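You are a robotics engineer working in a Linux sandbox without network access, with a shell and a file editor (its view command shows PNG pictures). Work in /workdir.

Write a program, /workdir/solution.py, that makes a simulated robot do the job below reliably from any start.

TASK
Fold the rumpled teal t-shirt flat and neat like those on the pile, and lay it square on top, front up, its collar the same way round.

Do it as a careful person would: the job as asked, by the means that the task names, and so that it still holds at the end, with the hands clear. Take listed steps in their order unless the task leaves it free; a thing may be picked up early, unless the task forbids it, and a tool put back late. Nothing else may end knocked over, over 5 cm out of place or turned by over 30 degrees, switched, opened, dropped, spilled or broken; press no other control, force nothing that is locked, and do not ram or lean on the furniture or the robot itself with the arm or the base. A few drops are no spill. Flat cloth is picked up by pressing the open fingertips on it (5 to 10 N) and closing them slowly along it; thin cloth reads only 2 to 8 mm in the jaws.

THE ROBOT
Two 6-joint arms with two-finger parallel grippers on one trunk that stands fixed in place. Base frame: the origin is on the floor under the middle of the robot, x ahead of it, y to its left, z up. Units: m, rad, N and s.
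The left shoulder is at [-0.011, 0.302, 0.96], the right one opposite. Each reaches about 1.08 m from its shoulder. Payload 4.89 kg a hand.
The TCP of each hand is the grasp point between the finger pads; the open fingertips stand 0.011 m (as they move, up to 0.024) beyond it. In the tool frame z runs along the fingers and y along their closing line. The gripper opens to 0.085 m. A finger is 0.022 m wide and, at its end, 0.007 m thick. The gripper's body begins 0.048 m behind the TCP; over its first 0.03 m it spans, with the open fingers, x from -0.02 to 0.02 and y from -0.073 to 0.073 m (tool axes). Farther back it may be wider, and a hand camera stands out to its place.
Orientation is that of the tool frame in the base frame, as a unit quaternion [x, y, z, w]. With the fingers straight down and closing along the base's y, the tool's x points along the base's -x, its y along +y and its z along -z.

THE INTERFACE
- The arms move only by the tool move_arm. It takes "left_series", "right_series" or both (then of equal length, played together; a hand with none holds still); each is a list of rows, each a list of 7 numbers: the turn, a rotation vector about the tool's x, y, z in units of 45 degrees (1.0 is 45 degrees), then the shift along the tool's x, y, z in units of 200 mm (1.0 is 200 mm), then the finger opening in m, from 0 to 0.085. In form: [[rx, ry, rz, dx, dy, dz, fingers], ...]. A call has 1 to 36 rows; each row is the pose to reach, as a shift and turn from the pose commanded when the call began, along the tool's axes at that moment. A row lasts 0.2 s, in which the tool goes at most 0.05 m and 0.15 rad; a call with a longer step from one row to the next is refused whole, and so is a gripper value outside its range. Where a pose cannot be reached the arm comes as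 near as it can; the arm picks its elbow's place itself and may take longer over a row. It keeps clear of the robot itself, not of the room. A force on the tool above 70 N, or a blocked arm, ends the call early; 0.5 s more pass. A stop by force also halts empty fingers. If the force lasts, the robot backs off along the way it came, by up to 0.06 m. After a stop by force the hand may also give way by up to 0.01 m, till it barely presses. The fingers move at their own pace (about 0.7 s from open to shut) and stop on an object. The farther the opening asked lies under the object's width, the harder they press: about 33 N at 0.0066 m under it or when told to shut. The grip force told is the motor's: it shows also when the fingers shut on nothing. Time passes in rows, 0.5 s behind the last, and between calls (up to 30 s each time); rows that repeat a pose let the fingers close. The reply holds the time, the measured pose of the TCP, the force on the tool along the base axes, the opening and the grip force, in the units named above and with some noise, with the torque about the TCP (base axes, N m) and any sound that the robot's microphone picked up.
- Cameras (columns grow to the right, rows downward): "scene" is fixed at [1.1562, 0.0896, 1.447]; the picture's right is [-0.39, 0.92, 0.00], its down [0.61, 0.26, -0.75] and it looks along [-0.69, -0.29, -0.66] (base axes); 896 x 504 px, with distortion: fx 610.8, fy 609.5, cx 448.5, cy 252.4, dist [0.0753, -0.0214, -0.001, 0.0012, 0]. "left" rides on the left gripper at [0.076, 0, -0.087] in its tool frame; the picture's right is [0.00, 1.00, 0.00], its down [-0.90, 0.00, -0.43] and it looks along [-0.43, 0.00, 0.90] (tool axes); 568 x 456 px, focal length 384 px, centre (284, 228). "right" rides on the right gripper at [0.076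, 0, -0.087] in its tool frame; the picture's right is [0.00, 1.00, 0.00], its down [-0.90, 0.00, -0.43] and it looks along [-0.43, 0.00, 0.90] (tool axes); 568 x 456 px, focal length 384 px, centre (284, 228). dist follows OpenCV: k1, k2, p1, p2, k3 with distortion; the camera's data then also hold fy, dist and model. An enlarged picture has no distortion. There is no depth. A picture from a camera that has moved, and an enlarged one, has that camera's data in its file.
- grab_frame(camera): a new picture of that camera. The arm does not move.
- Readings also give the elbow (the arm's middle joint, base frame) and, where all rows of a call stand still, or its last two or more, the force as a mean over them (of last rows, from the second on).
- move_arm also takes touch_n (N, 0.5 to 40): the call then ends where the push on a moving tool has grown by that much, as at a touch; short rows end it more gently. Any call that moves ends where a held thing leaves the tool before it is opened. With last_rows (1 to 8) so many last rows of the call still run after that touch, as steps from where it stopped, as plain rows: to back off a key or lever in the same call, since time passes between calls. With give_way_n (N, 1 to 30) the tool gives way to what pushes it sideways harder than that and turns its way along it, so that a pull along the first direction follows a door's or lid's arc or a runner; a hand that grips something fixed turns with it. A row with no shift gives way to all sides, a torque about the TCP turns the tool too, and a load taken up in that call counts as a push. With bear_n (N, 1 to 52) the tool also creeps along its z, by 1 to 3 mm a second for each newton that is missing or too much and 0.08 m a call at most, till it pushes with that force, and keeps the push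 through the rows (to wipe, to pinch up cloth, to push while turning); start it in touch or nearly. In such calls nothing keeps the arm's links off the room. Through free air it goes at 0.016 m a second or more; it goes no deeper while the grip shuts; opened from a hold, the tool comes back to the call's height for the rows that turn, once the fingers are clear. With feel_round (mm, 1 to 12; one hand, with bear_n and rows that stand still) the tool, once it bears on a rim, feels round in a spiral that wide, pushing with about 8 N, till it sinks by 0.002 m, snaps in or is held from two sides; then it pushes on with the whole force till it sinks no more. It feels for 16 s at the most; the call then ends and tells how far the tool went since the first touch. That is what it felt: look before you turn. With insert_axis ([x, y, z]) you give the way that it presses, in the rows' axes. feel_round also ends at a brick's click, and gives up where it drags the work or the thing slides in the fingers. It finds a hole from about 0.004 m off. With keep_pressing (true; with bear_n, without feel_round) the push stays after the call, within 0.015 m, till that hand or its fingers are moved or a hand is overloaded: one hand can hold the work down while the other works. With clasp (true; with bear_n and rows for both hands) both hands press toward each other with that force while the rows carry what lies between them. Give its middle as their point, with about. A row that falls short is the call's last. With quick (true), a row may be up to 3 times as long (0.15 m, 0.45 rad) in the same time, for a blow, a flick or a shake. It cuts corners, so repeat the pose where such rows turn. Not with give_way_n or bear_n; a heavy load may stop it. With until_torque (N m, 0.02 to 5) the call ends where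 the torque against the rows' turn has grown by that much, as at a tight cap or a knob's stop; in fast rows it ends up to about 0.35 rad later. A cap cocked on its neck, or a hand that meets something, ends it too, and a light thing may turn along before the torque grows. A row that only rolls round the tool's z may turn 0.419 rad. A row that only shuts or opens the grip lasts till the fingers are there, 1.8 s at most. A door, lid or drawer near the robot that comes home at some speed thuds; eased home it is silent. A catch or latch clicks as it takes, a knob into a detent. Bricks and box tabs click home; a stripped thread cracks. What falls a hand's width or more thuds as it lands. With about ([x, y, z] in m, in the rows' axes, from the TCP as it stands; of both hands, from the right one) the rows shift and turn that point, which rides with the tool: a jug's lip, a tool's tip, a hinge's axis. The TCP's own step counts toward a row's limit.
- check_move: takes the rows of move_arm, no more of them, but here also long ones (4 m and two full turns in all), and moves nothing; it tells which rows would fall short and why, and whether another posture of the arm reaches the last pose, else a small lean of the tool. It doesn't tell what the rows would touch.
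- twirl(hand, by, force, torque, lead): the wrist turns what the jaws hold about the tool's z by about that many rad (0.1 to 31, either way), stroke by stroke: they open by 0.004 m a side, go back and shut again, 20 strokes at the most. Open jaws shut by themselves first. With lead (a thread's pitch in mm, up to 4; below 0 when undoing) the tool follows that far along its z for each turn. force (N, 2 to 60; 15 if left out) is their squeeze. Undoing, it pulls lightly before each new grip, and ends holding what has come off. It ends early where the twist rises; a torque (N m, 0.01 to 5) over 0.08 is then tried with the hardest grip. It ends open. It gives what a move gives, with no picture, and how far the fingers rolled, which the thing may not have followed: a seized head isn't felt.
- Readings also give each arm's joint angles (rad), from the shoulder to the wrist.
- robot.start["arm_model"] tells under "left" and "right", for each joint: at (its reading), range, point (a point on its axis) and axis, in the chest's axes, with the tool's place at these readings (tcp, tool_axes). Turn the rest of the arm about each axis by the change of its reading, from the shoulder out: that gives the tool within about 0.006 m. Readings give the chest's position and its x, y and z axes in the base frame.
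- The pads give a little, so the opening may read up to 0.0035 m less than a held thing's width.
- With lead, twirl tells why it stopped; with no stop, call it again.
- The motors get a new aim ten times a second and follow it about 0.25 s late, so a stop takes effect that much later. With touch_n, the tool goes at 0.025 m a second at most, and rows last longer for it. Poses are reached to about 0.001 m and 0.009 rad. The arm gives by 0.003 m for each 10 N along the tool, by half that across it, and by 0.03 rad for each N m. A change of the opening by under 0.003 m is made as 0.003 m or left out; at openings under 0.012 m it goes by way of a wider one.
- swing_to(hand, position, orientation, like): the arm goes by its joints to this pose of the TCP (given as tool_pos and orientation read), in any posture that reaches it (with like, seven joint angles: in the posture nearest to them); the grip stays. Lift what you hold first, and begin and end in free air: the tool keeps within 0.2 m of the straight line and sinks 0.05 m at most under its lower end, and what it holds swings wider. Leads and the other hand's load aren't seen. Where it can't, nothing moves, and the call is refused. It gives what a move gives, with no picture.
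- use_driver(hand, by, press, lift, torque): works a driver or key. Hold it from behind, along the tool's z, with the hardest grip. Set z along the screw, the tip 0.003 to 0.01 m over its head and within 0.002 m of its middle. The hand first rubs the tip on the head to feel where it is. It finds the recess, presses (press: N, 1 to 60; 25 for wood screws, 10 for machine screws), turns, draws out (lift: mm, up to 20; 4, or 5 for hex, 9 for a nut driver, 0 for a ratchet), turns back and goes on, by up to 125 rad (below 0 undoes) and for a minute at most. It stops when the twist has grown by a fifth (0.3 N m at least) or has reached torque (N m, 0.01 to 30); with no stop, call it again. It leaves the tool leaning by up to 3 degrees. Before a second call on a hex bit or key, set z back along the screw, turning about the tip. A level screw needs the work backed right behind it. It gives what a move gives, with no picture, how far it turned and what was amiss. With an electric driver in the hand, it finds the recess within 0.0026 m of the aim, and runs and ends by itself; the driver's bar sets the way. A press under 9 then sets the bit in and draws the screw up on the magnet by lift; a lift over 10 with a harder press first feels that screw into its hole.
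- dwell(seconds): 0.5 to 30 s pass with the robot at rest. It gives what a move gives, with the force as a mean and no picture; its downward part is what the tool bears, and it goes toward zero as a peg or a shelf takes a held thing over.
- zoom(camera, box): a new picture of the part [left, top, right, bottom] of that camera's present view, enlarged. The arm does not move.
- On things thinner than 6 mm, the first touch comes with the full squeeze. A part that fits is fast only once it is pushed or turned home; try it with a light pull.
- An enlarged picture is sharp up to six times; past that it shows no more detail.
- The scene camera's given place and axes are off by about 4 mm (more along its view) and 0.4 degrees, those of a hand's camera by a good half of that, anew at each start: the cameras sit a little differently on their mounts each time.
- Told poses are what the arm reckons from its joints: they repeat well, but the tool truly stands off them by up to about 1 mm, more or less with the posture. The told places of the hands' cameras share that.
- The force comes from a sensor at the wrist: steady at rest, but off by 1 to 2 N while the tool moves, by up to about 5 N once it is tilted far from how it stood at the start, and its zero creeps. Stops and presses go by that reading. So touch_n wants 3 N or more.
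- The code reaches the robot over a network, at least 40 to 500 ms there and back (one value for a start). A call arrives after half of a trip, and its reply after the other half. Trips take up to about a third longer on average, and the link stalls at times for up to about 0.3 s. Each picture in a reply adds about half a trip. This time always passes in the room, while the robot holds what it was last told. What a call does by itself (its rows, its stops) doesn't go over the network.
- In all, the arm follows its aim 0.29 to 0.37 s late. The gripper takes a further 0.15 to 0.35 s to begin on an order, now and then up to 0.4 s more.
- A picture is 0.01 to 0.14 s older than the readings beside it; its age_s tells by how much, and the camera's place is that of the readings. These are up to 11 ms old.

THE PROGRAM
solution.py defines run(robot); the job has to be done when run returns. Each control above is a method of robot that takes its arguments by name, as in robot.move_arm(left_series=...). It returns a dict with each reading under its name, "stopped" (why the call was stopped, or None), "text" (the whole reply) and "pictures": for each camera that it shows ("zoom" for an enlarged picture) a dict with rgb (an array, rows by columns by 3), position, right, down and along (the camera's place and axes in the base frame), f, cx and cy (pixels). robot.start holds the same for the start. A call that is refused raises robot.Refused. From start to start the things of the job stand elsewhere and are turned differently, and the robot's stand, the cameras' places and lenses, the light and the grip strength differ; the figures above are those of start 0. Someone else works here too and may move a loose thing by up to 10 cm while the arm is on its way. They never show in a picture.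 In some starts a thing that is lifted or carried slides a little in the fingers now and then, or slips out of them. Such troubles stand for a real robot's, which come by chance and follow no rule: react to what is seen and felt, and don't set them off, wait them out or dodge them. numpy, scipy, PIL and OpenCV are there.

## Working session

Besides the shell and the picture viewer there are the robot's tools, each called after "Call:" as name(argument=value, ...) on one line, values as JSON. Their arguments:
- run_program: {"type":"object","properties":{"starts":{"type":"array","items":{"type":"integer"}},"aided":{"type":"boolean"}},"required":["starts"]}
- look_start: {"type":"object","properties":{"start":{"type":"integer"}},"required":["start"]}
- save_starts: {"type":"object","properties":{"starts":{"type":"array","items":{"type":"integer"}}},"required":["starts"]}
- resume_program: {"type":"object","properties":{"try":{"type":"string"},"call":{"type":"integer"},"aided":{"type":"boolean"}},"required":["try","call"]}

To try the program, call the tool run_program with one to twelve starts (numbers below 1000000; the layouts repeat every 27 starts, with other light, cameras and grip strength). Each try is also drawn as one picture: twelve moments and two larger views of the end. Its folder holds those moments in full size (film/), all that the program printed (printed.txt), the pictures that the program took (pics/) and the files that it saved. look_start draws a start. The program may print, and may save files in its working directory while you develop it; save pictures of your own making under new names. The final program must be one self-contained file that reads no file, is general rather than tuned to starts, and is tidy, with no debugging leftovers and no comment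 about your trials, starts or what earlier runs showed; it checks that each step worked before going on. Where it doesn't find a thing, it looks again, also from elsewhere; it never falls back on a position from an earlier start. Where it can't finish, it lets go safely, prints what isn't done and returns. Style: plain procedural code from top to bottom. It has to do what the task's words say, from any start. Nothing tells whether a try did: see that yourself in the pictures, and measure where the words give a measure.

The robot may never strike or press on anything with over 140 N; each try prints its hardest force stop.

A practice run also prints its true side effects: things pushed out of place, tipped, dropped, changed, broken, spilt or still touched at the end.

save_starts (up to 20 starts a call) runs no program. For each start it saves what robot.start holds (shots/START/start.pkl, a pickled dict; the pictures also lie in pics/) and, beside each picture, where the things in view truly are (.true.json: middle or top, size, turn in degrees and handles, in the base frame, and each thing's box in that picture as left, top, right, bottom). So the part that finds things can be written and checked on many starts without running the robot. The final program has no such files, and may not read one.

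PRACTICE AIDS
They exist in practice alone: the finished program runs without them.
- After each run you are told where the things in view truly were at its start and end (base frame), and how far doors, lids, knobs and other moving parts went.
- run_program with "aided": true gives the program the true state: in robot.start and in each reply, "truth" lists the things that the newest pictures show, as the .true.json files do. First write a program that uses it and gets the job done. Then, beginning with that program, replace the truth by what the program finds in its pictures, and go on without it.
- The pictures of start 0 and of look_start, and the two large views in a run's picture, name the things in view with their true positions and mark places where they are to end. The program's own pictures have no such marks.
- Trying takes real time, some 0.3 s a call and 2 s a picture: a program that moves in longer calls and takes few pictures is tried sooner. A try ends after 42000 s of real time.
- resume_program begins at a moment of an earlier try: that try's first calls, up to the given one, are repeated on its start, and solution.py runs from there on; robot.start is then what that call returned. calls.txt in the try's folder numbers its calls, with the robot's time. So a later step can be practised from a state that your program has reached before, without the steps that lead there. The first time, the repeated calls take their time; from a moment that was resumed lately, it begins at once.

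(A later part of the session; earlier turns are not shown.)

```bash
cd /workdir; ls; ls src dev; wc -l src/*; cat dev/build.sh; cat src/10_head.py src/20_arms.py
```

```text
__pycache__
dev
pics
runs
shots
solution.py
src
start0
view
dev:
base.py
build.sh
devlog.py
env.py
exp.py
grid.py
last.py
mk.sh
montage.py
pics.py
run_survey.py
show.py
t1.py
t2.py
t3.py
x.py
xlib.py

src:
10_head.py
20_arms.py
30_sight.py
40_shapes.py
50_room.py
60_steps.py
   27 src/10_head.py
  236 src/20_arms.py
  107 src/30_sight.py
  118 src/40_shapes.py
  130 src/50_room.py
  317 src/60_steps.py
  935 total
#!/bin/bash
cd /workdir; cat src/*.py dev/devlog.py > solution.py; [ -n "$1" ] && echo "$1" >> solution.py; python3 -m py_compile solution.py
"""Unfold a rumpled t-shirt with two arms, fold it and lay it on the pile."""
import cv2
import numpy as np
from numpy.linalg import norm
from scipy import ndimage
from scipy.spatial.transform import Rotation

SIDE = {'left': 1, 'right': -1}
OTHER = {'left': 'right', 'right': 'left'}
UP = np.array([0.0, 0.0, 1.0])
QUARTER = np.pi / 2
TIP = 0.022                              # shut fingertips beyond the TCP
CAMERA = np.array([0.076, 0.0, -0.087])  # hand camera in the tool frame
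CAMERA_PITCH = 0.445                     # between its view and the fingers
WIDE = 0.085
SLOW, BRISK, FAST = 0.043, 0.07, 0.125    # m in a row

READ = {}   # newest readings
GRIP = {}   # opening last asked of each hand
ROOM = {}   # table: top, edge (near side), back, wall (right side)
PILE = {}   # middle, facing (toward the collar), length, width, height, side (its right edge), home (its first place)
SQUINT = {}  # by how many pixels each hand camera looks beside its told axis


class Trouble(Exception):
    """A step did not work out."""


# ---------------------------------------------------------------- arms

def pose(hand):
    return np.array(READ[hand + '_tool_pos']), Rotation.from_quat(READ[hand + '_orientation']).as_matrix()


def fingertip(hand):
    p, axes = pose(hand)
    return p + TIP * axes[:, 2]


def heading(angle):
    return np.stack([np.cos(angle), np.sin(angle)], -1)


def bearing(v):
    return np.arctan2(v[..., 1], v[..., 0])


def wrap(angle, period=2 * np.pi):
    return (angle + period / 2) % period - period / 2


def above(xy, height):
    return np.array([xy[0], xy[1], ROOM['top'] + height])


def arm_base(hand):
    return np.array([0.06, 0.42 * SIDE[hand], 0.0]) + READ['chest position']


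def tool_axes(yaw, lean):
    """Axes of a hand turned by yaw whose fingers lean from straight down along the vector lean (rad)."""
    lean = np.atleast_2d(lean)
    tilt = Rotation.from_rotvec(np.stack([lean[:, 1], -lean[:, 0], 0 * lean[:, 0]], -1))
    spin = Rotation.from_rotvec(np.reshape(yaw, (-1, 1)) * UP)
    return tilt.as_matrix() @ spin.as_matrix() * [-1, 1, -1]


def tool_pose(tip, yaw, lean):
    axes = tool_axes(yaw, lean)[0]
    return tip - TIP * axes[:, 2], axes


def lean_of(axes):
    return np.arccos(np.clip(-axes[2, 2], -1, 1)) * heading(bearing(axes[:, 2]))


GIRTH = np.array([0.075, 0.06, 0.06, 0.06, 0.07, 0.06, 0.045, 0.045, 0.045, 0.055, 0.055, 0.055, 0.045, 0.045, 0.035, 0.03])


def skeleton(hand, tip, yaw, lean):
    """Balls of radius GIRTH along the arm for each yaw and lean, and how far (m) each posture is out of bounds."""
    axes = tool_axes(yaw, lean)
    base, along = arm_base(hand), axes[:, :, 2]
    wrist = tip - (0.242 + TIP) * along
    out = np.maximum(np.hypot(*(wrist - base)[:, :2].T), 0.14)
    swing = bearing(wrist - base) + SIDE[hand] * np.arcsin(0.134 / out)
    ahead = np.column_stack([heading(swing), 0 * swing])
    aside = np.cross(UP, ahead)
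    inward = -SIDE[hand] * aside
    link = np.cross(along, aside)
    squareness = norm(link, axis=1)
    knuckle = wrist - 0.1 * link / (squareness[:, None] + 1e-9)
    cuff = knuckle - 0.134 * inward
    span = norm(cuff - base, axis=1)
    rise = np.arctan2(cuff[:, 2] - base[2], ((cuff - base) * ahead).sum(1))
    rise += np.arccos(np.clip((0.425 ** 2 + span ** 2 - 0.392 ** 2) / (0.85 * span), -1, 1))
    upper = 0.425 * (np.cos(rise)[:, None] * ahead + np.sin(rise)[:, None] * UP)
    camera = tip - TIP * along + axes @ CAMERA
    balls = np.stack([base + 0.138 * inward + k * upper for k in np.linspace(0, 1, 5)]
                     + [cuff + k * (base + upper - cuff) for k in np.linspace(1, 0, 5)]
                     + [knuckle, wrist, wrist + 0.08 * along, wrist + 0.16 * along, tip - 0.04 * along, camera], 1)
    lowest = np.minimum.reduce([camera[:, 2] - 0.042, cuff[:, 2] - 0.09,
                                tip[2] - 0.07 * along[:, 2] - 0.065 * abs(axes[:, 2, 1]) - 0.005])
    roll = np.arctan2((np.cross(link, axes[:, :, 0]) * along).sum(1), -(link * axes[:, :, 0]).sum(1))
    roll = yaw - swing + wrap(roll - yaw + swing)
    excess = [0.1 * (abs(roll) - 2.9), span - 0.806, 0.24 - span, 0.3 - out, 0.3 * (0.45 - squareness), ROOM['top'] - lowest,
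              ROOM['wall'] + 0.03 - (balls[:, :, 1] - GIRTH).min(1), (balls[:, :, 0] + GIRTH).max(1) + 0.03 - ROOM['back']]
    return balls, np.maximum(excess, 0).sum(0)


def crowding(balls, other):
    """How far (m) each posture comes inside the margin round the other arm."""
    square = (balls ** 2).sum(-1)[..., None] + (other ** 2).sum(-1) - 2 * balls @ other.T
    gap = np.sqrt(np.maximum(square, 0)) - GIRTH[:, None] - GIRTH
    return np.maximum(0.035 - gap.min((1, 2)), 0)


def square_grid(half, step):
    ticks = np.arange(-half, half + step / 2, step)
    return np.stack(np.meshgrid(ticks, ticks), -1).reshape(-1, 2)


def choose_leans(aims, now):
    """Lean the hands in aims {hand: (tip, yaw, liked lean)} as near to the liked as reach, walls and the other arm allow.

    now holds (tip, yaw, lean) of both hands before; returns the same after, and how far it stays out of bounds.
    """
    new = {hand: (*aims.get(hand, state)[:2], state[2]) for hand, state in now.items()}
    balls = {hand: skeleton(hand, *state)[0][0] for hand, state in new.items()}
    faults = {}
    for grid in square_grid(1.2, 0.2), square_grid(0.3, 0.075), square_grid(0.06, 0.02):
        for hand, (tip, yaw, liked) in aims.items():
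            leans = np.vstack([new[hand][2] + grid, liked])
            mine, fault = skeleton(hand, tip, yaw, leans)
            fault += crowding(mine, balls[OTHER[hand]])
            best = np.argmin(((leans - liked) ** 2).sum(1) + 100 * fault)
            new[hand], balls[hand], faults[hand] = (tip, yaw, leans[best]), mine[best], fault[best]
    return new, max(faults.values())


def stance(hands=SIDE):
    """(fingertip, yaw, lean) of the hands as they stand."""
    states = {}
    for hand in hands:
        axes, joints = pose(hand)[1], READ[hand + '_joint angles']
        lean = lean_of(axes)
        about = SIDE[hand] * (joints[6] - joints[0])
        yaw = bearing(tool_axes(0, lean)[0].T @ axes[:, 0] * [1, -1, 1])
        states[hand] = fingertip(hand), about + wrap(yaw - about), lean
    return states


def play(robot, stops, pace=SLOW, settle=0, **options):
    """Move through stops, each {hand: (fingertip, yaw, lean)}, with the openings in GRIP. Returns why it stopped, or None."""
    now = {hand: pose(hand) for hand in stops[0]}
    path = {hand: [] for hand in now}
    for stop in stops:
        new = {hand: tool_pose(*state) for hand, state in stop.items()}
        shift = {hand: new[hand][0] - now[hand][0] for hand in now}
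        twist = {hand: Rotation.from_matrix(now[hand][1].T @ new[hand][1]).as_rotvec() for hand in now}
        count = int(max(max(norm(shift[hand]), norm(twist[hand]) / 3.1) for hand in now) / pace) + 1
        for hand, (p, axes) in now.items():
            path[hand] += [(p + k * shift[hand], axes @ Rotation.from_rotvec(k * twist[hand]).as_matrix())
                           for k in np.arange(1, count + 1) / count]
        now = new
    for poses in path.values():
        poses += poses[-1:] * settle
    for first in range(0, len(poses), 36):
        series = {}
        for hand, poses in path.items():
            start, frame = pose(hand)
            series[hand + '_series'] = [np.r_[Rotation.from_matrix(frame.T @ axes).as_rotvec() / (np.pi / 4),
                                              frame.T @ (p - start) / 0.2, GRIP[hand]].tolist()
                                        for p, axes in poses[first:first + 36]]
        READ.update(robot.move_arm(**series, quick=pace > SLOW, **options))
        log_move(series, path, first, pace > SLOW, options)  #dev
        if READ['stopped']:
            return READ['stopped']
        if any(norm(poses[first:first + 36][-1][0] - pose(hand)[0]) > 0.02 for hand, poses in path.items()):
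            return 'an arm fell short of its aim'
    return None


def plan(waypoints):
    """Stops for waypoints, each {hand: (fingertip[, yaw[, liked lean]])}, with more stops on the long legs."""
    now = last = stance()
    stops = []
    for waypoint in waypoints:
        aims = {hand: (np.asarray(aim[0], float), aim[1] if len(aim) > 1 else last[hand][1],
                       np.asarray(aim[2] if len(aim) > 2 else (0, 0), float)) for hand, aim in waypoint.items()}
        count = int(max(max(norm(aims[hand][0] - last[hand][0]) / 0.245,
                            abs(aims[hand][1] - last[hand][1]) / 1.15) for hand in aims)) + 1
        for k in np.arange(1, count + 1) / count:
            now, fault = choose_leans({hand: tuple(a + k * (b - a) for a, b in zip(last[hand], aims[hand])) for hand in aims}, now)
            if fault > 0.004: log('   strained', {h: now[h][0] for h in aims}, round(fault, 3))  #dev
            stops.append({hand: now[hand] for hand in aims})
        last = aims
    return stops


def carry(robot, *waypoints, **options):
    stopped = play(robot, plan(waypoints), **options)
    if stopped:
        raise Trouble(stopped)


def set_fingers(robot, hands, opening):
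    GRIP.update(dict.fromkeys(hands, opening))
    play(robot, [stance(hands)])


def viewpoint(eye, pitch, yaw=0.0):
    """The aim that puts a hand's camera at eye, looking pitch ahead of straight down."""
    lean = (pitch - CAMERA_PITCH) * heading(yaw)
    return eye + tool_axes(yaw, lean)[0] @ (TIP * UP - CAMERA), yaw, lean


def raise_hands(hands, height):
    """A waypoint that takes those of the hands that are lower straight up to this height over the table."""
    return {hand: (np.r_[tip[:2], max(tip[2], ROOM['top'] + height)], yaw, lean)
            for hand, (tip, yaw, lean) in stance(hands).items()}


def pinch_aims(spots, height):
    """Aims for spots {hand: (xy, yaw)}. The hands tilt only about their closing line, so both fingertips bear alike."""
    turns, tilts = (square_grid(0.72, 0.06) * [1.25, 1]).T
    options, balls = {}, {hand: skeleton(hand, *state)[0][0] for hand, state in stance().items()}
    for hand, (xy, yaw) in spots.items():
        leans = tilts[:, None] * heading(yaw + turns)
        options[hand] = leans, *skeleton(hand, above(xy, height + 0.005), yaw + turns, leans)
    aims, faults = {}, {}
    for hand in 3 * sorted(spots, reverse=True):
        leans, mine, fault = options[hand]
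        fault = fault + crowding(mine, balls[OTHER[hand]])
        best = np.argmin(tilts ** 2 + turns ** 2 + 100 * fault)
        tip = above(spots[hand][0], height + 0.002 + 0.009 * abs(np.sin(tilts[best])))
        aims[hand], balls[hand], faults[hand] = (tip, spots[hand][1] + turns[best], leans[best]), mine[best], fault[best]
    return aims, max(faults.values())


def pinch(robot, spots, opening=0.04, height=0.0):
    """Press the open fingertips on the cloth at spots {hand: (xy, yaw)} and shut them."""
    aims, fault = pinch_aims(spots, height)
    log('pinch', {h: (np.array(s[0]), round(s[1], 2), round(aims[h][1], 2)) for h, s in spots.items()}, round(fault, 3))  #dev
    if fault > 0.02:
        raise Trouble('the cloth lies out of reach')

    def over(rise):
        return {hand: (tip + rise * UP, yaw, lean) for hand, (tip, yaw, lean) in aims.items()}

    GRIP.update(dict.fromkeys(aims, opening))
    stopped = play(robot, plan([over(0.13)]) + [over(rise) for rise in (0.045, 0.015, 0.004, 0)], FAST)
    if stopped:
        raise Trouble(stopped)
    GRIP.update(dict.fromkeys(aims, 0.0))
    play(robot, [over(0.001)])
    if not all(holding(hand) for hand in aims):
        raise Trouble('the pinch missed the cloth')


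def holding(hand):
    return GRIP[hand] == 0 and READ[hand + '_gripper_width'] > 0.0008
```

```bash
cd /workdir; cat src/30_sight.py src/40_shapes.py
```

```text
# ---------------------------------------------------------------- sight

CELL = 0.002
MAP_X, MAP_Y = np.arange(0.05, 1.45, CELL), np.arange(-0.9, 0.9, CELL)


def cell_xy(cells):
    return np.asarray(cells) * CELL + [MAP_X[0], MAP_Y[0]]


def xy_cell(xy):
    cells = np.rint((np.asarray(xy) - [MAP_X[0], MAP_Y[0]]) / CELL).astype(int)
    return tuple(np.moveaxis(np.clip(cells, 0, [len(MAP_X) - 1, len(MAP_Y) - 1]), -1, 0))


def disc(radius):
    size = 2 * round(radius / CELL) + 1
    return cv2.getStructuringElement(cv2.MORPH_ELLIPSE, (size, size))


def shoot(robot, hand):
    reply = robot.grab_frame(camera=hand)
    if hand == 'right': log_truth(reply, hand)  #dev
    return reply['pictures'][hand]


def develop(shot, hand):
    """Add to a hand camera's picture what is teal in it and what the open fingers leave in sight."""
    rgb = cv2.GaussianBlur(shot['rgb'].astype(np.float32), (0, 0), 0.8)
    excess = rgb[..., 1] - rgb[..., 0]
    teal = (excess > 0.19 * (rgb[..., 1] + rgb[..., 0])) & (excess > 8)
    rows, columns = np.indices(teal.shape)
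    clear = (rows < shot['cy'] + 0.1 * shot['f']) | (abs(columns - shot['cx']) < 0.31 * shot['f'])
    centre = np.array([shot['cx'], shot['cy']]) - 0.5 + SQUINT[hand]
    frame = np.array([shot['right'], shot['down'], shot['along']])
    lens = np.array([[shot['f'], 0, centre[0]], [0, shot['f'], centre[1]], [0, 0, 1]])
    return {'rgb': rgb, 'teal': teal & clear, 'clear': clear, 'eye': np.array(shot['position']), 'matrix': lens @ frame}


def on_level(view, layer, z):
    """A layer of a view, drawn on the map as if all of it lay at height z."""
    warp = view['matrix'] @ np.column_stack([[CELL, 0, 0], [0, CELL, 0], [MAP_X[0], MAP_Y[0], z] - view['eye']])[:, [1, 0, 2]]
    return cv2.warpPerspective(view[layer].astype(np.float32), warp, (len(MAP_Y), len(MAP_X)),
                               flags=cv2.INTER_LINEAR | cv2.WARP_INVERSE_MAP)


def patches(views, z, left_end=1.0):
    """The teal patches on the map, largest first, with the holes that a print makes and the outline that is cut from view."""
    teal = sum((on_level(view, 'teal', z) > 0.45).astype(np.uint8) for view in views)
    seen = sum((on_level(view, 'clear', z) > 0.55).astype(np.uint8) for view in views)
    mask = cv2.morphologyEx(((teal > 0) & (teal >= seen) & (MAP_Y < left_end)).astype(np.uint8), cv2.MORPH_OPEN, disc(0.002))
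    unseen = cv2.dilate((seen == 0).astype(np.uint8), disc(0.004))
    found = []
    for contour in cv2.findContours(mask, cv2.RETR_EXTERNAL, cv2.CHAIN_APPROX_NONE)[0]:
        area = cv2.contourArea(contour) * CELL ** 2
        if area > 0.008:
            cells = cv2.drawContours(np.zeros_like(mask), [contour], 0, 1, -1)
            rim = contour[:, 0, ::-1]
            found.append({'cells': cells, 'area': area, 'outline': cell_xy(rim), 'middle': middle_of(cells),
                          'print': cv2.morphologyEx(cells & ~mask, cv2.MORPH_OPEN, disc(0.006)),
                          'cut': unseen[tuple(rim.T)].sum() * CELL})
    return sorted(found, key=lambda patch: -patch['area'])


def middle_of(cells):
    moments = cv2.moments(cells, True)
    return cell_xy([moments['m01'] / moments['m00'], moments['m10'] / moments['m00']])


def squint_between(one, other, z):
    """A camera's pointing error in pixels, from two views straight down from one spot, half a turn apart."""
    both = (on_level(one, 'clear', z) > 0.9) & (on_level(other, 'clear', z) > 0.9)
    first, second = (cv2.GaussianBlur(on_level(view, 'teal', z), (0, 0), 2) for view in (one, other))
    rim = np.argwhere((cv2.erode(both.astype(np.uint8), np.ones((31, 31))) > 0) & (abs(first - 0.5) < 0.45))[::3]
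    if len(rim) < 100:
        return None
    shift = np.zeros(2)
    for grid in square_grid(12, 2), square_grid(1.5, 0.25):
        there = ndimage.map_coordinates(second, (rim + (shift + grid)[:, None]).T, order=1)
        misfit = abs(there.T - first[tuple(rim.T)]).mean(1)
        shift = shift + grid[np.argmin(misfit)]
    if misfit.min() > 0.08:
        return None
    below = [0, 0, z - other['eye'][2]]
    seen, meant = other['matrix'] @ (below + np.r_[shift * CELL / 2, 0]), other['matrix'] @ below
    return seen[:2] / seen[2] - meant[:2] / meant[2]


def first_seam(colour, start, direction):
    """Going from a row of a colour map, the first row where the colour changes all along it, else the last row."""
    change = np.ma.masked_invalid(colour[4:] - colour[:-4])
    seam = np.pad(abs(np.ma.median(change, 1)).max(1).filled(0) * (change[..., 0].count(1) > 8), 2)[start::direction]
    first = np.argmax(seam > 0.06) if seam.max() > 0.06 else len(seam) - 1
    return start + direction * (first + np.argmax(seam[first:first + 4]))


def table_bounds(view, inside):
    """Where the table's plain top ends, going out from a point on it: the near edge, the back and the right side."""
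    view['bare'] = view['clear'] & (cv2.dilate(view['teal'].astype(np.uint8), np.ones((25, 25))) == 0)
    colour = np.log(on_level(view, 'rgb', ROOM['top']) + 10)
    colour[on_level(view, 'bare', ROOM['top']) < 0.99] = np.nan
    row, column = xy_cell(inside)
    near, far = (first_seam(colour[:, column - 40:column + 200:4], row, direction) for direction in (-1, 1))
    side = first_seam(colour[near + 10:far - 10:4].swapaxes(0, 1), column, -1)
    return {'edge': MAP_X[near], 'back': MAP_X[far], 'wall': MAP_Y[side]}


# ---------------------------------------------------------------- shapes

# Half the outline of the spread shirt: (toward the hem, to the side) from the middle between the collar's tips.
COLLAR_TIP, SHOULDER, SLEEVE_TIP, HEM_CORNER = np.array([[0, 0.074], [0.062, 0.208], [0.162, 0.36], [0.67, 0.24]])
NECK = np.array([[0.023, 0], [0.021, 0.025], [0.014, 0.052], COLLAR_TIP, [0.021, 0.096], [0.036, 0.14]])
MIRROR = np.array([1, -1])


def dots(*lines, spacing=0.008):
    """Evenly spaced points along polylines."""
    return np.vstack([np.linspace(a, b, int(norm(np.subtract(b, a)) / spacing) + 1, endpoint=False)
                      for line in lines for a, b in zip(line, line[1:])])


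def place(frame, points):
    """Points of a frame (origin, angle) in the base frame."""
    origin, angle = frame
    return origin + np.asarray(points) @ heading(np.array([angle, angle + QUARTER]))


def local(frame, points):
    origin, angle = frame
    return (points - origin) @ heading(np.array([angle, angle + QUARTER])).T


def fit(patch, pattern, angles, near=None, cap=0.02):
    """The frame in which a part of the shirt's outline best matches a patch's outline, and the mean distance left."""
    rim = np.ones_like(patch['cells'])
    rim[xy_cell(patch['outline'])] = 0
    distance = np.minimum(cv2.distanceTransform(rim, cv2.DIST_L2, 5) * CELL, cap)
    tips = patch['outline'][::3]
    if near is not None:
        tips = tips[np.argsort(norm(tips - near, axis=1))[:16]]

    def best(tips, angles):
        trials = []
        for angle in angles:
            origins = tips - place((0, angle), COLLAR_TIP)
            misfits = distance[xy_cell(origins[:, None] + place((0, angle), pattern))].mean(1)
            trials.append(((origins[np.argmin(misfits)], angle), misfits.min()))
        return min(trials, key=lambda trial: trial[1])

    frame = best(tips, angles)[0]
    return best(place(frame, COLLAR_TIP) + square_grid(0.008, 0.002), frame[1] + np.linspace(-0.05, 0.05, 9))


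def covers(patch, points):
    return patch['cells'][xy_cell(points)] > 0


def edge_point(patch, start, angle, reach=0.3):
    """The last point of a patch on a ray."""
    ray = start + np.arange(0, reach, CELL / 2)[:, None] * heading(angle)
    return ray[np.flatnonzero(np.r_[True, covers(patch, ray[1:])])[-1]]


def farthest(patch, angle, near=None, radius=0.08):
    """The point of the outline, or of its part round near, that lies farthest in a direction."""
    points = patch['outline']
    if near is not None:
        apart = norm(points - near, axis=1)
        points = points[apart <= max(radius, apart.min())]
    return points[np.argmax(points @ heading(angle))]


def inward(patch, tip, depth):
    """The point that lies this deep in the cloth behind a tip of its outline."""
    around = tip + dots(*[[(0, 0), 0.04 * heading(angle)] for angle in np.arange(0, 6.28, 0.1)])
    return tip + depth * heading(bearing((around - tip)[covers(patch, around)].sum(0)))


def loose_ends(patch):
    """The narrow parts that stick out of a heap, largest first, each as its tip and the direction in which it points."""
    body = cv2.morphologyEx(patch['cells'], cv2.MORPH_OPEN, disc(0.032))
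    away = cv2.distanceTransform(1 - body, cv2.DIST_L2, 5) * patch['cells'] * CELL
    count, labels = cv2.connectedComponents((away > 0.003).astype(np.uint8))
    ends = []
    for label in np.argsort(-np.bincount(labels.ravel())[1:])[:4] + 1:
        cells = np.argwhere(labels == label)
        far = away[tuple(cells.T)]
        if len(cells) * CELL ** 2 > 1.5e-4:
            tip = cell_xy(cells[far > far.max() - 0.004].mean(0))
            ends.append((tip, bearing(tip - inward(patch, tip, 1))))
            log('   end', tip, len(cells) * 0.04, round(far.max(), 3), round(ends[-1][1], 2))  #dev
    return ends


def oblong(patch, angle):
    """The rectangle round a patch, turned nearest to angle: its frame, its length and width, and how full it is."""
    turned = np.radians(cv2.minAreaRect(patch['outline'].astype(np.float32))[2])
    angle += wrap(turned - angle, QUARTER)
    points = local((0, angle), patch['outline'])
    size = np.ptp(points, axis=0) + CELL
    return (place((0, angle), (points.min(0) + points.max(0)) / 2), angle), size, patch['area'] / size.prod()


def edge_line(patch, frame, stations, side):
    """A frame along the straight line that best follows a patch's edge on one side (+1 or -1) of a frame's first axis."""
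    points = local(frame, np.array([edge_point(patch, place(frame, (u, 0)), frame[1] + side * QUARTER) for u in stations]))
    slope, offset = np.polyfit(*points.T, 1)
    return place(frame, (0, offset)), frame[1] + np.arctan(slope)


def shows_print(patch):
    return patch['print'].sum() * CELL ** 2 > 0.001


def near_half(patch):
    """The frames of body and collar if the shirt lies collar to the right with its near half spread out, else None."""
    pattern = dots(NECK, [NECK[-1], SHOULDER], [(0.33, 0.247), HEM_CORNER, (0.67, -0.08)], spacing=0.015)
    body, misfit = fit(patch, pattern, QUARTER + np.arange(-0.36, 0.37, 0.04))
    collar, collar_misfit = fit(patch, dots(NECK[:3] * MIRROR, NECK, [NECK[-1], (0.047, 0.172)]),
                                body[1] + np.arange(-0.2, 0.21, 0.05), place(body, COLLAR_TIP))
    filled = covers(patch, place(body, square_grid(1, 0.2) * [0.27, 0.14] + [0.36, 0.06])).mean()
    log('   near half', body, round(misfit, 4), collar, round(collar_misfit, 4), filled)  #dev
    return (body, collar) if misfit < 0.0105 and collar_misfit < 0.005 and filled > 0.96 else None
```

```bash
cd /workdir; cat src/50_room.py src/60_steps.py
```

```text
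# ---------------------------------------------------------------- table and pile

def glance(robot, aims):
    """Take the open hands to aims and return what their cameras show."""
    GRIP.update(dict.fromkeys(aims, WIDE))
    low = [hand for hand in aims if fingertip(hand)[2] < ROOM['top'] + 0.1]
    carry(robot, *([raise_hands(aims, 0.13)] if low else []), aims, pace=FAST, settle=1)
    return {hand: shoot(robot, hand) for hand in aims}


def looks_folded(patch):
    size, filled = oblong(patch, 0)[1:]
    return shows_print(patch) and filled > 0.8 and size.min() > 0.18


def find_things(robot):
    """Rough places of the pile and of the rumpled shirt, and the pictures in which they were found."""
    for x, left_y, right_y in (0.4, 0.42, -0.22), (0.55, 0.25, -0.15), (0.3, 0.6, -0.3):
        shots = glance(robot, {'left': viewpoint([x, left_y, ROOM['top'] + 0.72], 0.2),
                               'right': viewpoint([x, right_y, ROOM['top'] + 0.72], 0.2)})
        piles = [patch for patch in patches([develop(shots['left'], 'left')], ROOM['top']) if looks_folded(patch)]
        heaps = [patch for patch in patches([develop(shots['right'], 'right')], ROOM['top'])
                 if piles and norm(patch['middle'] - piles[0]['middle']) > 0.25]
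        if heaps:
            return piles[0], heaps[0], shots
    raise Trouble('the shirt and the pile were not both found')


def print_height(views):
    """The level at which two views agree on where the pile's print is."""
    rays = []
    for view in views:
        marks = [patch for patch in patches([view], ROOM['top']) if shows_print(patch)]
        if not marks:
            raise Trouble('the pile was lost from sight')
        rays.append(above(middle_of(max(marks, key=lambda patch: patch['print'].sum())['print']), 0) - view['eye'])
    reach = np.linalg.lstsq(np.column_stack([rays[0], -rays[1]]), views[1]['eye'] - views[0]['eye'], rcond=None)[0]
    if norm(views[0]['eye'] + reach[0] * rays[0] - views[1]['eye'] - reach[1] * rays[1]) > 0.012:
        raise Trouble('the pile moved while it was measured')
    return views[0]['eye'][2] + reach[0] * rays[0][2]


def survey(robot):
    """True the hand cameras, feel the table's height and find its edges and the pile."""
    pile, heap, first = find_things(robot)
    eyes = {'left': above([0.52, pile['middle'][1] - 0.13], 0.62), 'right': above([0.52, -0.2], 0.62)}
    ROOM.update(table_bounds(develop(first['right'], 'right'), heap['middle']))
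    turned = [glance(robot, {hand: viewpoint(eye, 0, yaw) for hand, eye in eyes.items()}) for yaw in (QUARTER, -QUARTER)]
    for hand in SIDE:
        squint = squint_between(*[develop(shots[hand], hand) for shots in turned], ROOM['top'])
        if squint is not None and norm(squint) < 7:
            SQUINT[hand] = SQUINT[hand] + squint
    pile_top = print_height([develop(shots['left'], 'left') for shots in (first, turned[1])])
    log('squint', SQUINT, 'pile top', pile_top)  #dev

    bare = [max(ROOM['edge'] + 0.15, 0.5), (pile['outline'][:, 1].min() + heap['outline'][:, 1].max()) / 2]
    ROOM['top'] = pile_top - 0.12
    GRIP['left'] = 0.0
    carry(robot, {'left': (above(bare, 0.17), 0), 'right': (fingertip('right'), 0)},
          {'left': (above(bare, 0.11), 0), 'right': (fingertip('right'), 0)}, pace=FAST)
    if not play(robot, plan([{'left': (above(bare, 0), 0)}]), touch_n=4):
        raise Trouble('the table was not felt')
    ROOM['top'] = fingertip('left')[2] - 0.002
    ROOM.update(table_bounds(develop(first['right'], 'right'), heap['middle']))
    PILE.update(height=pile_top - ROOM['top'], middle=pile['middle'], side=pile['outline'][:, 1].min())
    carry(robot, raise_hands(['left'], 0.12), pace=FAST)
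    log('room', ROOM, PILE)  #dev


def look_at_shirt(robot, height=0.004):
    """The shirt's patch as both hand cameras see it from above, taking its rim to be this high."""
    x = min(ROOM['edge'] + 0.22, 0.56)
    pitch = np.arctan2(ROOM['edge'] + 0.27 - x, 0.68)
    for nearer in 0, 0.1:
        shots = glance(robot, {hand: viewpoint(above([x - nearer, ROOM['wall'] + 0.5 + 0.21 * side], 0.68), pitch)
                               for hand, side in SIDE.items()})
        views = [develop(shot, hand) for hand, shot in shots.items()]
        for patch in patches(views, ROOM['top'] + height):
            if patch['outline'][:, 1].max() > PILE['side'] + 0.1 and patch['outline'][:, 1].min() > PILE['side'] - 0.13:
                PILE['side'] = patch['outline'][:, 1].min()
        found = patches(views, ROOM['top'] + height, PILE['side'] - 0.005)
        if found and found[0]['area'] > 0.03:
            log('look', round(found[0]['area'], 3), 'cut', round(found[0]['cut'], 2), 'print', found[0]['print'].sum() * 0.04, 'side', round(PILE['side'], 3))  #dev
            save_map(views, found[0])  #dev
            return found[0]
    raise Trouble('the shirt is not on the table')


def look_at_pile(robot, height):
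    """The patch of the pile and what lies on it, as the left camera sees it, taking its rim to be this high."""
    middle = PILE['middle']
    for rise in 0.52, 0.56, 0.66:
        x = np.clip(middle[0] - 0.03, 0.42, 0.68)
        shot = glance(robot, {'left': viewpoint(above([x, middle[1]], rise), np.arctan2(middle[0] + 0.02 - x, rise))})['left']
        found = [patch for patch in patches([develop(shot, 'left')], ROOM['top'] + height) if patch['area'] > 0.04]
        if found:
            patch = min(found, key=lambda patch: norm(patch['middle'] - middle))
            middle = patch['middle']
            if patch['cut'] < 0.02:
                save_map([develop(shot, 'left')], patch, height)  #dev
                return patch
    raise Trouble('the pile is not in full view')


def measure_pile(robot):
    patch = look_at_pile(robot, PILE['height'] - 0.004)
    collar = fit(patch, dots(NECK[:5] * MIRROR, NECK[:5]), np.arange(-np.pi, np.pi, 0.1))[0]
    (middle, facing), size, _ = oblong(patch, bearing(collar[0] - patch['middle']))
    PILE.update(middle=middle, facing=facing, size=size, side=patch['outline'][:, 1].min())
    PILE.setdefault('home', middle)
    log('pile', PILE)  #dev


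def push_pile(robot, distance):
    """Slide the pile to the left (or, below 0, to the right) with the open left fingers low on its side."""
    way = np.sign(distance)
    angle = PILE['facing'] + way * QUARTER

    def at(advance, height):
        spot = PILE['middle'] + (advance - PILE['size'][1] / 2 - 0.008) * heading(angle)
        return {'left': (above(spot, height), PILE['facing'] - way * QUARTER, 0.3 * heading(angle))}

    GRIP['left'] = WIDE
    carry(robot, at(-0.05, 0.12), at(-0.04, 0.02), at(-0.035, 0), pace=FAST)
    carry(robot, at(-0.01, 0), at(0.005, 0), at(abs(distance) - 0.01, 0), at(abs(distance), 0), at(abs(distance), 0),
          at(abs(distance) - 0.04, 0), at(abs(distance) - 0.06, 0.11))
    PILE['middle'] = PILE['middle'] + abs(distance) * heading(angle)
    PILE['side'] += distance


# ---------------------------------------------------------------- spreading the shirt

def line_hold(left, right):
    """Pinch spots for two points that are to be held apart: the fingers close across the line between them."""
    angle = bearing(left - right)
    return {'left': (left, angle - np.pi), 'right': (right, angle)}


def abreast(x, y, span, height):
    return {hand: (above([x, y + side * span / 2], height), -side * QUARTER) for hand, side in SIDE.items()}


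def lane():
    """The y round which the shirt is laid: clear of the wall and the pile, and in reach of both hands."""
    return min(max(ROOM['wall'] + 0.46, -0.16), PILE['side'] - 0.39)


def far_line(drop):
    """The x up to which cloth that hangs this low is drawn onto the table."""
    return min(max(ROOM['edge'], 0.25) + drop + 0.04, ROOM['back'] - 0.09, 1.055)


def hang(robot, y, span, drop):
    """Lift the held cloth until it hangs free, at the place from which it is drawn out."""
    x = max(far_line(drop) - drop - 0.08, 0.27)
    here = (fingertip('left') + fingertip('right')) / 2
    apart = norm(fingertip('left') - fingertip('right'))
    carry(robot, raise_hands(SIDE, 0.025), raise_hands(SIDE, 0.09),
          abreast(0.6 * here[0] + 0.4 * x, (here[1] + y) / 2, min(span, (apart + span) / 2), 0.65 * drop),
          abreast(x + 0.03, y, span, drop), abreast(x, y, span, drop + 0.03), pace=BRISK, settle=1)


def lay_out(robot, y, span, drop):
    """Draw the hanging cloth out over the table, away from the robot, and let it go."""
    start, end = fingertip('left')[0], far_line(drop)
    low = 0.014 + 0.08 * max(end - 0.92, 0)
    carry(robot, abreast(start + 0.05, y, span, drop - 0.07), abreast(end - 0.25, y, span, 0.21),
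          abreast(end - 0.06, y, span, 0.05), abreast(end, y, span, low))
    set_fingers(robot, SIDE, 0.035)


def tension():
    return (READ['right_force'][1] - READ['left_force'][1]) / 2


def open_by_ends(robot, left, right):
    """Lift the shirt by two ends, draw them apart until it is taut and lay it out. Returns how far apart they came."""
    pinch(robot, {'left': (left, -QUARTER), 'right': (right, QUARTER)}, opening=0.045)
    spans = [span for span in (0.45, 0.6, 0.68, 0.72) if span > min(norm(left - right) - 0.03, 0.7)]
    hang(robot, lane(), spans[0], 0.56)
    x, span = fingertip('left')[0], spans[0]
    for wider in spans[1:]:
        if tension() > 2.5:
            break
        span = wider
        carry(robot, abreast(x, lane(), span, 0.55))
    lay_out(robot, lane(), span - 0.02 * (tension() > 2.5), 0.48)
    return span


def open_heap(robot, heap):
    """Take the heap by the two largest ends that stick out toward the robot, as seen from close by."""
    for _ in range(3):
        eye = above([max(heap['outline'][:, 0].min() - 0.06, 0.3), heap['middle'][1]], 0.4)
        view = develop(glance(robot, {'right': viewpoint(eye, 0.35)})['right'], 'right')
        found = patches([view], ROOM['top'] + 0.008, PILE['side'] - 0.02)
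        if not found:
            raise Trouble('the shirt has moved')
        moved = abs(found[0]['outline'][:, 0].min() - heap['outline'][:, 0].min()) + abs(found[0]['middle'][1] - heap['middle'][1])
        heap = found[0]
        if moved < 0.06:
            break
    save_map([view], heap)  #dev
    tips = [tip for tip, _ in loose_ends(heap) if tip[0] < heap['outline'][:, 0].min() + 0.12][:2]
    if len(tips) < 2 or abs(tips[0][1] - tips[1][1]) < 0.075:
        return False
    right, left = sorted((inward(heap, tip, 0.014) for tip in tips), key=lambda spot: spot[1])
    open_by_ends(robot, left, right)
    return True


def draw_out(robot, shirt, tip):
    """Hang the shirt from one point and trail it to the left. The corner farthest from that point ends up on the right."""
    x = max(ROOM['edge'] + 0.2, 0.5)
    pinch(robot, {'right': (inward(shirt, tip, 0.016), 0)}, opening=0.045)
    way = [(-0.15, 0.55), (-0.34, 0.8), (-0.36, 0.82)], [(-0.33, 0.66), (0, 0.3), (0.3, 0.06), (0.38, 0.02)]
    up, down = ([{'right': (above([x, lane() + y], height), 0)} for y, height in part] for part in way)
    carry(robot, raise_hands(['right'], 0.03), raise_hands(['right'], 0.15), *up, pace=BRISK, settle=2)
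    carry(robot, *down, pace=BRISK)
    set_fingers(robot, ['right'], 0.04)


def open_by_side(robot, shirt, collar, side):
    """Lift the shirt by the shoulder and the hem corner of one side and lay it out flat. Returns whether both showed."""
    angle = collar[1]
    shoulder = edge_point(shirt, place(collar, (0.13, 0.17 * side)), angle + side * 2.68, 0.14)
    corner = farthest(shirt, angle + side * np.pi / 4, place(collar, HEM_CORNER * [1, side]), 0.16)
    length = norm(corner - place(collar, COLLAR_TIP * [1, side]))
    log('   side', side, shoulder, corner, round(length, 3), local(collar, corner), local(collar, shoulder))  #dev
    if not (0.62 < length < 0.73 and norm(local(collar, corner) - HEM_CORNER * [1, side]) < 0.15
            and norm(local(collar, shoulder) - SHOULDER * [1, side]) < 0.05):
        return False
    pinch(robot, line_hold(inward(shirt, corner, 0.018), inward(shirt, shoulder, 0.016)))
    hang(robot, lane() + 0.03, 0.575, 0.56)
    lay_out(robot, lane() + 0.03, 0.575, 0.56)
    return True


def spread(robot, shirt, notes):
    """One move toward a shirt that lies flat and front up with its collar to the right. Returns whether it does already."""
    flat = near_half(shirt)
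    if flat and shows_print(shirt):
        return True
    trailed, notes['trailed'] = notes['trailed'], 0
    collar, misfit = fit(shirt, dots(NECK * MIRROR, NECK), np.arange(-np.pi, np.pi, 0.1))
    log('   collar', collar, round(misfit, 4))  #dev
    if flat or (misfit < 0.0045 and shirt['area'] > 0.14 and covers(shirt, place(collar, (0.1, 0)))):
        collar = (flat[1][0], flat[0][1]) if flat else collar
        if np.sin(collar[1]) > 0 and any(open_by_side(robot, shirt, collar, side) for side in (1, -1)):
            return False
        trailed = int(np.sin(collar[1]) < 0)
    elif not notes['touched']:
        notes['touched'] = True
        if open_heap(robot, shirt):
            return False
    left, right = farthest(shirt, QUARTER), farthest(shirt, -QUARTER)
    if trailed >= 2 and left[1] - right[1] > 0.66:
        open_by_ends(robot, inward(shirt, left, 0.016), inward(shirt, right, 0.016))
    else:
        draw_out(robot, shirt, right)
        notes['trailed'] = trailed + 1
    return False


# ---------------------------------------------------------------- folding

def turn_over(robot, shirt):
    """Lift the spread shirt along its near fold line and lay it face down; that side falls onto its back."""
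    body, collar = near_half(shirt)
    half = PILE['size'][1] / 2
    side = max(local(body, edge_point(shirt, place(body, (u, 0)), body[1] + QUARTER))[1] for u in (0.54, 0.58, 0.62))
    hem = edge_point(shirt, place(body, (0.5, side - HEM_CORNER[1] + half)), body[1])
    shoulder = edge_point(shirt, place(collar, (0.15, half)), collar[1] + np.pi)
    pinch(robot, line_hold(hem - 0.016 * heading(body[1]), shoulder + 0.016 * heading(collar[1])))
    hang(robot, lane() + 0.018, 0.596, 0.5)
    lay_out(robot, lane() + 0.018, 0.596, 0.5)


def swing_over(robot, line, height, lead_in=()):
    """Carry the held points in an arc over a line (a frame), let go, and stroke on to lay the pinched tips flat."""
    start = lead_in[-1] if lead_in else stance()
    spots = {hand: local(line, aim[0][:2]) for hand, aim in start.items()}

    def at(turn, beyond=0.0):
        return {hand: (above(place(line, (u, v * np.cos(turn) - np.sign(v) * beyond)),
                             0.005 + 0.75 * abs(v) * np.sin(turn) + height * min(turn, 1)),) for hand, (u, v) in spots.items()}

    carry(robot, *lead_in, *[at(turn) for turn in np.linspace(0, np.pi, 8)[1:]])
    set_fingers(robot, SIDE, 0.035)
    play(robot, plan([at(np.pi, 0.04)]))


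def fold_near_side(robot, shirt):
    """Fold the near side and its sleeve onto the back, having drawn the shirt close enough for the next fold."""
    flat = near_half(shirt)
    if not flat or shows_print(shirt):
        return False
    body, collar = flat
    far = edge_line(shirt, body, np.linspace(0.07, 0.6, 12), -1)
    half = local(far, collar[0])[1]
    bulge = -local(far, shirt['outline'])[:, 1].min()
    log('   far edge', far, 'half', round(half, 3), 'bulge', round(bulge, 3))  #dev
    if abs(half - PILE['size'][1] / 2) > 0.025 or abs(far[1] - body[1]) > 0.09 or bulge > 0.02:
        return False
    width = PILE['size'][1] + np.clip(half - PILE['size'][1] / 2, -0.005, 0.005)
    line = place(far, (0, width)), far[1]
    corner = farthest(shirt, body[1] + np.pi / 4, place(body, HEM_CORNER))
    on_table = {**shirt, 'outline': shirt['outline'][shirt['outline'][:, 0] > ROOM['edge'] + 0.02]}
    sleeve = farthest(on_table, body[1] + QUARTER + 0.4, place(collar, SLEEVE_TIP), 0.12)
    pinch(robot, {'left': (inward(shirt, corner, 0.018), -QUARTER), 'right': (inward(shirt, sleeve, 0.018), QUARTER)})
    pull = max(place(line, (0.33, 0))[0] - max(0.61, ROOM['edge'] + 0.04), 0)
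    lead_in = []
    if pull > 0.02:
        lead_in = [{hand: (above(fingertip(hand) - [way, 0, 0], 0.02),) for hand in SIDE} for way in (0.01, pull - 0.012)]
        line = line[0] - [pull, 0], line[1]
    swing_over(robot, line, 0.012, lead_in)
    return True


def fold_in_half(robot, shirt):
    """Fold the hem end of the strip up toward the collar."""
    (middle, angle), size, filled = oblong(shirt, QUARTER)
    stations = np.linspace(-0.27, 0.27, 12)
    near, far = (edge_line(shirt, (middle, angle), stations, side) for side in (1, -1))
    width = norm(near[0] - far[0])
    log('   strip', middle, round(angle, 3), size, round(filled, 2), 'width', round(width, 3), 'taper', round(near[1] - far[1], 3))  #dev
    if abs(size[0] - HEM_CORNER[0]) > 0.05 or abs(width - PILE['size'][1]) > 0.022 or size[1] > width + 0.04:
        return False
    axis = (near[0] + far[0]) / 2, (near[1] + far[1]) / 2
    spots = {}
    for hand, side in SIDE.items():
        rim = edge_point(shirt, place(axis, (size[0] / 2 - 0.05, 0)), axis[1] + side * QUARTER)
        hem = edge_point(shirt, place((rim, axis[1]), (-0.05, -0.02 * side)), axis[1])
        spots[hand] = hem - 0.016 * heading(axis[1]), axis[1] - QUARTER
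    pinch(robot, spots)
    collar_end = local(axis, shirt['outline'])[:, 0].min()
    swing_over(robot, (place(axis, (collar_end + PILE['size'][0] + 0.014, 0)), axis[1] - QUARTER), 0.022)
    return True


# ---------------------------------------------------------------- stacking

def across(spot, height, angle, half):
    """Both hands at half to either side of a spot, the right one toward angle."""
    return {hand: (above(spot - side * half * heading(angle), height), angle) for hand, side in SIDE.items()}


def way_onto_pile(middle, half):
    """Waypoints that set the hanging packet's collar down at the pile's far edge and lay the rest toward the near one."""
    length = PILE['size'][0]
    way = [(length + 0.012, length + 0.045), (length + 0.015, length - 0.02), (0.52 * length, 0.57 * length), (0.065, 0.08), (0.024, 0.024)]
    return [across(middle + (along - length / 2) * heading(PILE['facing']), PILE['height'] + height, PILE['facing'] - QUARTER, half)
            for along, height in way]


def shift_needed(half):
    """How far the pile has to come to the right for both hands to reach all over it."""
    for shift in np.arange(0, 0.31, 0.025):
        now, worst = stance(), 0
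        for waypoint in way_onto_pile(PILE['middle'] + shift * heading(PILE['facing'] - QUARTER), half)[::2]:
            now, fault = choose_leans({hand: (*aim, np.zeros(2)) for hand, aim in waypoint.items()}, now)
            worst = max(worst, fault)
        if worst < 0.002 and max(norm(lean) for _, _, lean in now.values()) < 0.45:
            break
    return shift


def stack(robot, shirt):
    """Lift the packet by the corners of its fold and lay it on the pile; that turns it front up."""
    (middle, angle), size, filled = oblong(shirt, QUARTER)
    log('   packet', middle, round(angle, 3), size, round(filled, 2))  #dev
    if abs(size - PILE['size']).max() > 0.04 or filled < 0.8:
        return False
    corners = {}
    for hand, side in SIDE.items():
        rim = edge_point(shirt, place((middle, angle), (size[0] / 2 - 0.035, 0)), angle + side * QUARTER)
        corners[hand] = edge_point(shirt, place((rim, angle), (-0.05, -0.018 * side)), angle) - 0.012 * heading(angle)
    half, fold = norm(corners['left'] - corners['right']) / 2 + 0.001, (corners['left'] + corners['right']) / 2
    measure_pile(robot)
    shift = min(shift_needed(half), PILE['side'] - shirt['outline'][:, 1].max() - 0.08)
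    log('   shift', shift)  #dev
    if shift > 0:
        push_pile(robot, -shift - 0.01)
        measure_pile(robot)
    pinch(robot, {hand: (spot, angle - QUARTER) for hand, spot in corners.items()}, opening=0.05, height=0.001)
    way = way_onto_pile(PILE['middle'], half)
    high = size[0] + PILE['height'] + 0.05
    lift = [across(fold - back * heading(angle), height, angle - QUARTER, half) for back, height in ((0.012, 0.08), (0.12, 0.26), (0.17, 0.38))]
    midway = across((middle + PILE['middle']) / 2, high, (angle + PILE['facing']) / 2 - QUARTER, half)
    carry(robot, *lift, midway, way[0], settle=1)
    carry(robot, *way[1:])
    set_fingers(robot, SIDE, 0.035)
    carry(robot, raise_hands(SIDE, 0.16), {'left': (above(fingertip('left'), 0.3), 0), 'right': (above([0.5, -0.2], 0.35), 0)}, pace=FAST)
    return True


def let_go(robot):
    """Lower whatever is still held onto the table and open the hands."""
    held = [hand for hand in SIDE if holding(hand) and fingertip(hand)[2] > ROOM['top'] + 0.14]
    if held:
        aims = abreast(max(ROOM['edge'] + 0.3, 0.55), lane(), 0.4, 0.1)
        play(robot, plan([raise_hands(SIDE, 0.3), aims]), BRISK)
    set_fingers(robot, SIDE, 0.05)


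def run(robot):
    READ.update(robot.start)
    GRIP.update(dict.fromkeys(SIDE, WIDE))
    SQUINT.update(dict.fromkeys(SIDE, np.zeros(2)))
    ROOM.update(top=READ['chest position'][2] - 0.2, wall=-0.6, back=MAP_X[-1])
    stage, notes = 0, {'touched': False, 'trailed': 0}
    stage, notes = dev_resume(robot, stage, notes)  #dev
    if not PILE:  #dev
        survey(robot)
        measure_pile(robot)
    steps = [None, fold_near_side, fold_in_half, stack]
    for attempt in range(DEV_ROUNDS):
        dev_checkpoint(stage, notes)  #dev
        try:
            shirt = look_at_shirt(robot, [0.004, 0.005, 0.008, 0.011][stage])
            if stage == 0:
                if spread(robot, shirt, notes):
                    turn_over(robot, shirt)
                    stage = 1
            elif steps[stage](robot, shirt):
                stage += 1
            else:
                log('MISFIT at stage', stage)  #dev
                if DEV_STOP: return  #dev
                stage = 0
        except Trouble as trouble:
            log('TROUBLE', trouble)  #dev
            if DEV_STOP: return  #dev
            let_go(robot)
        if stage == 4:
            break
    dev_checkpoint(stage, notes)  #dev
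    if stage == 4:
        patch = look_at_pile(robot, PILE['height'] + 0.01)
        log('   stacked', oblong(patch, PILE['facing']))  #dev
        back = local((PILE['middle'], PILE['facing']), PILE['home'])[1]
        if back > 0.015:
            push_pile(robot, back)
            patch = look_at_pile(robot, PILE['height'] + 0.01)
            log('   back', oblong(patch, PILE['facing']))  #dev
        dev_final(robot)  #dev
```

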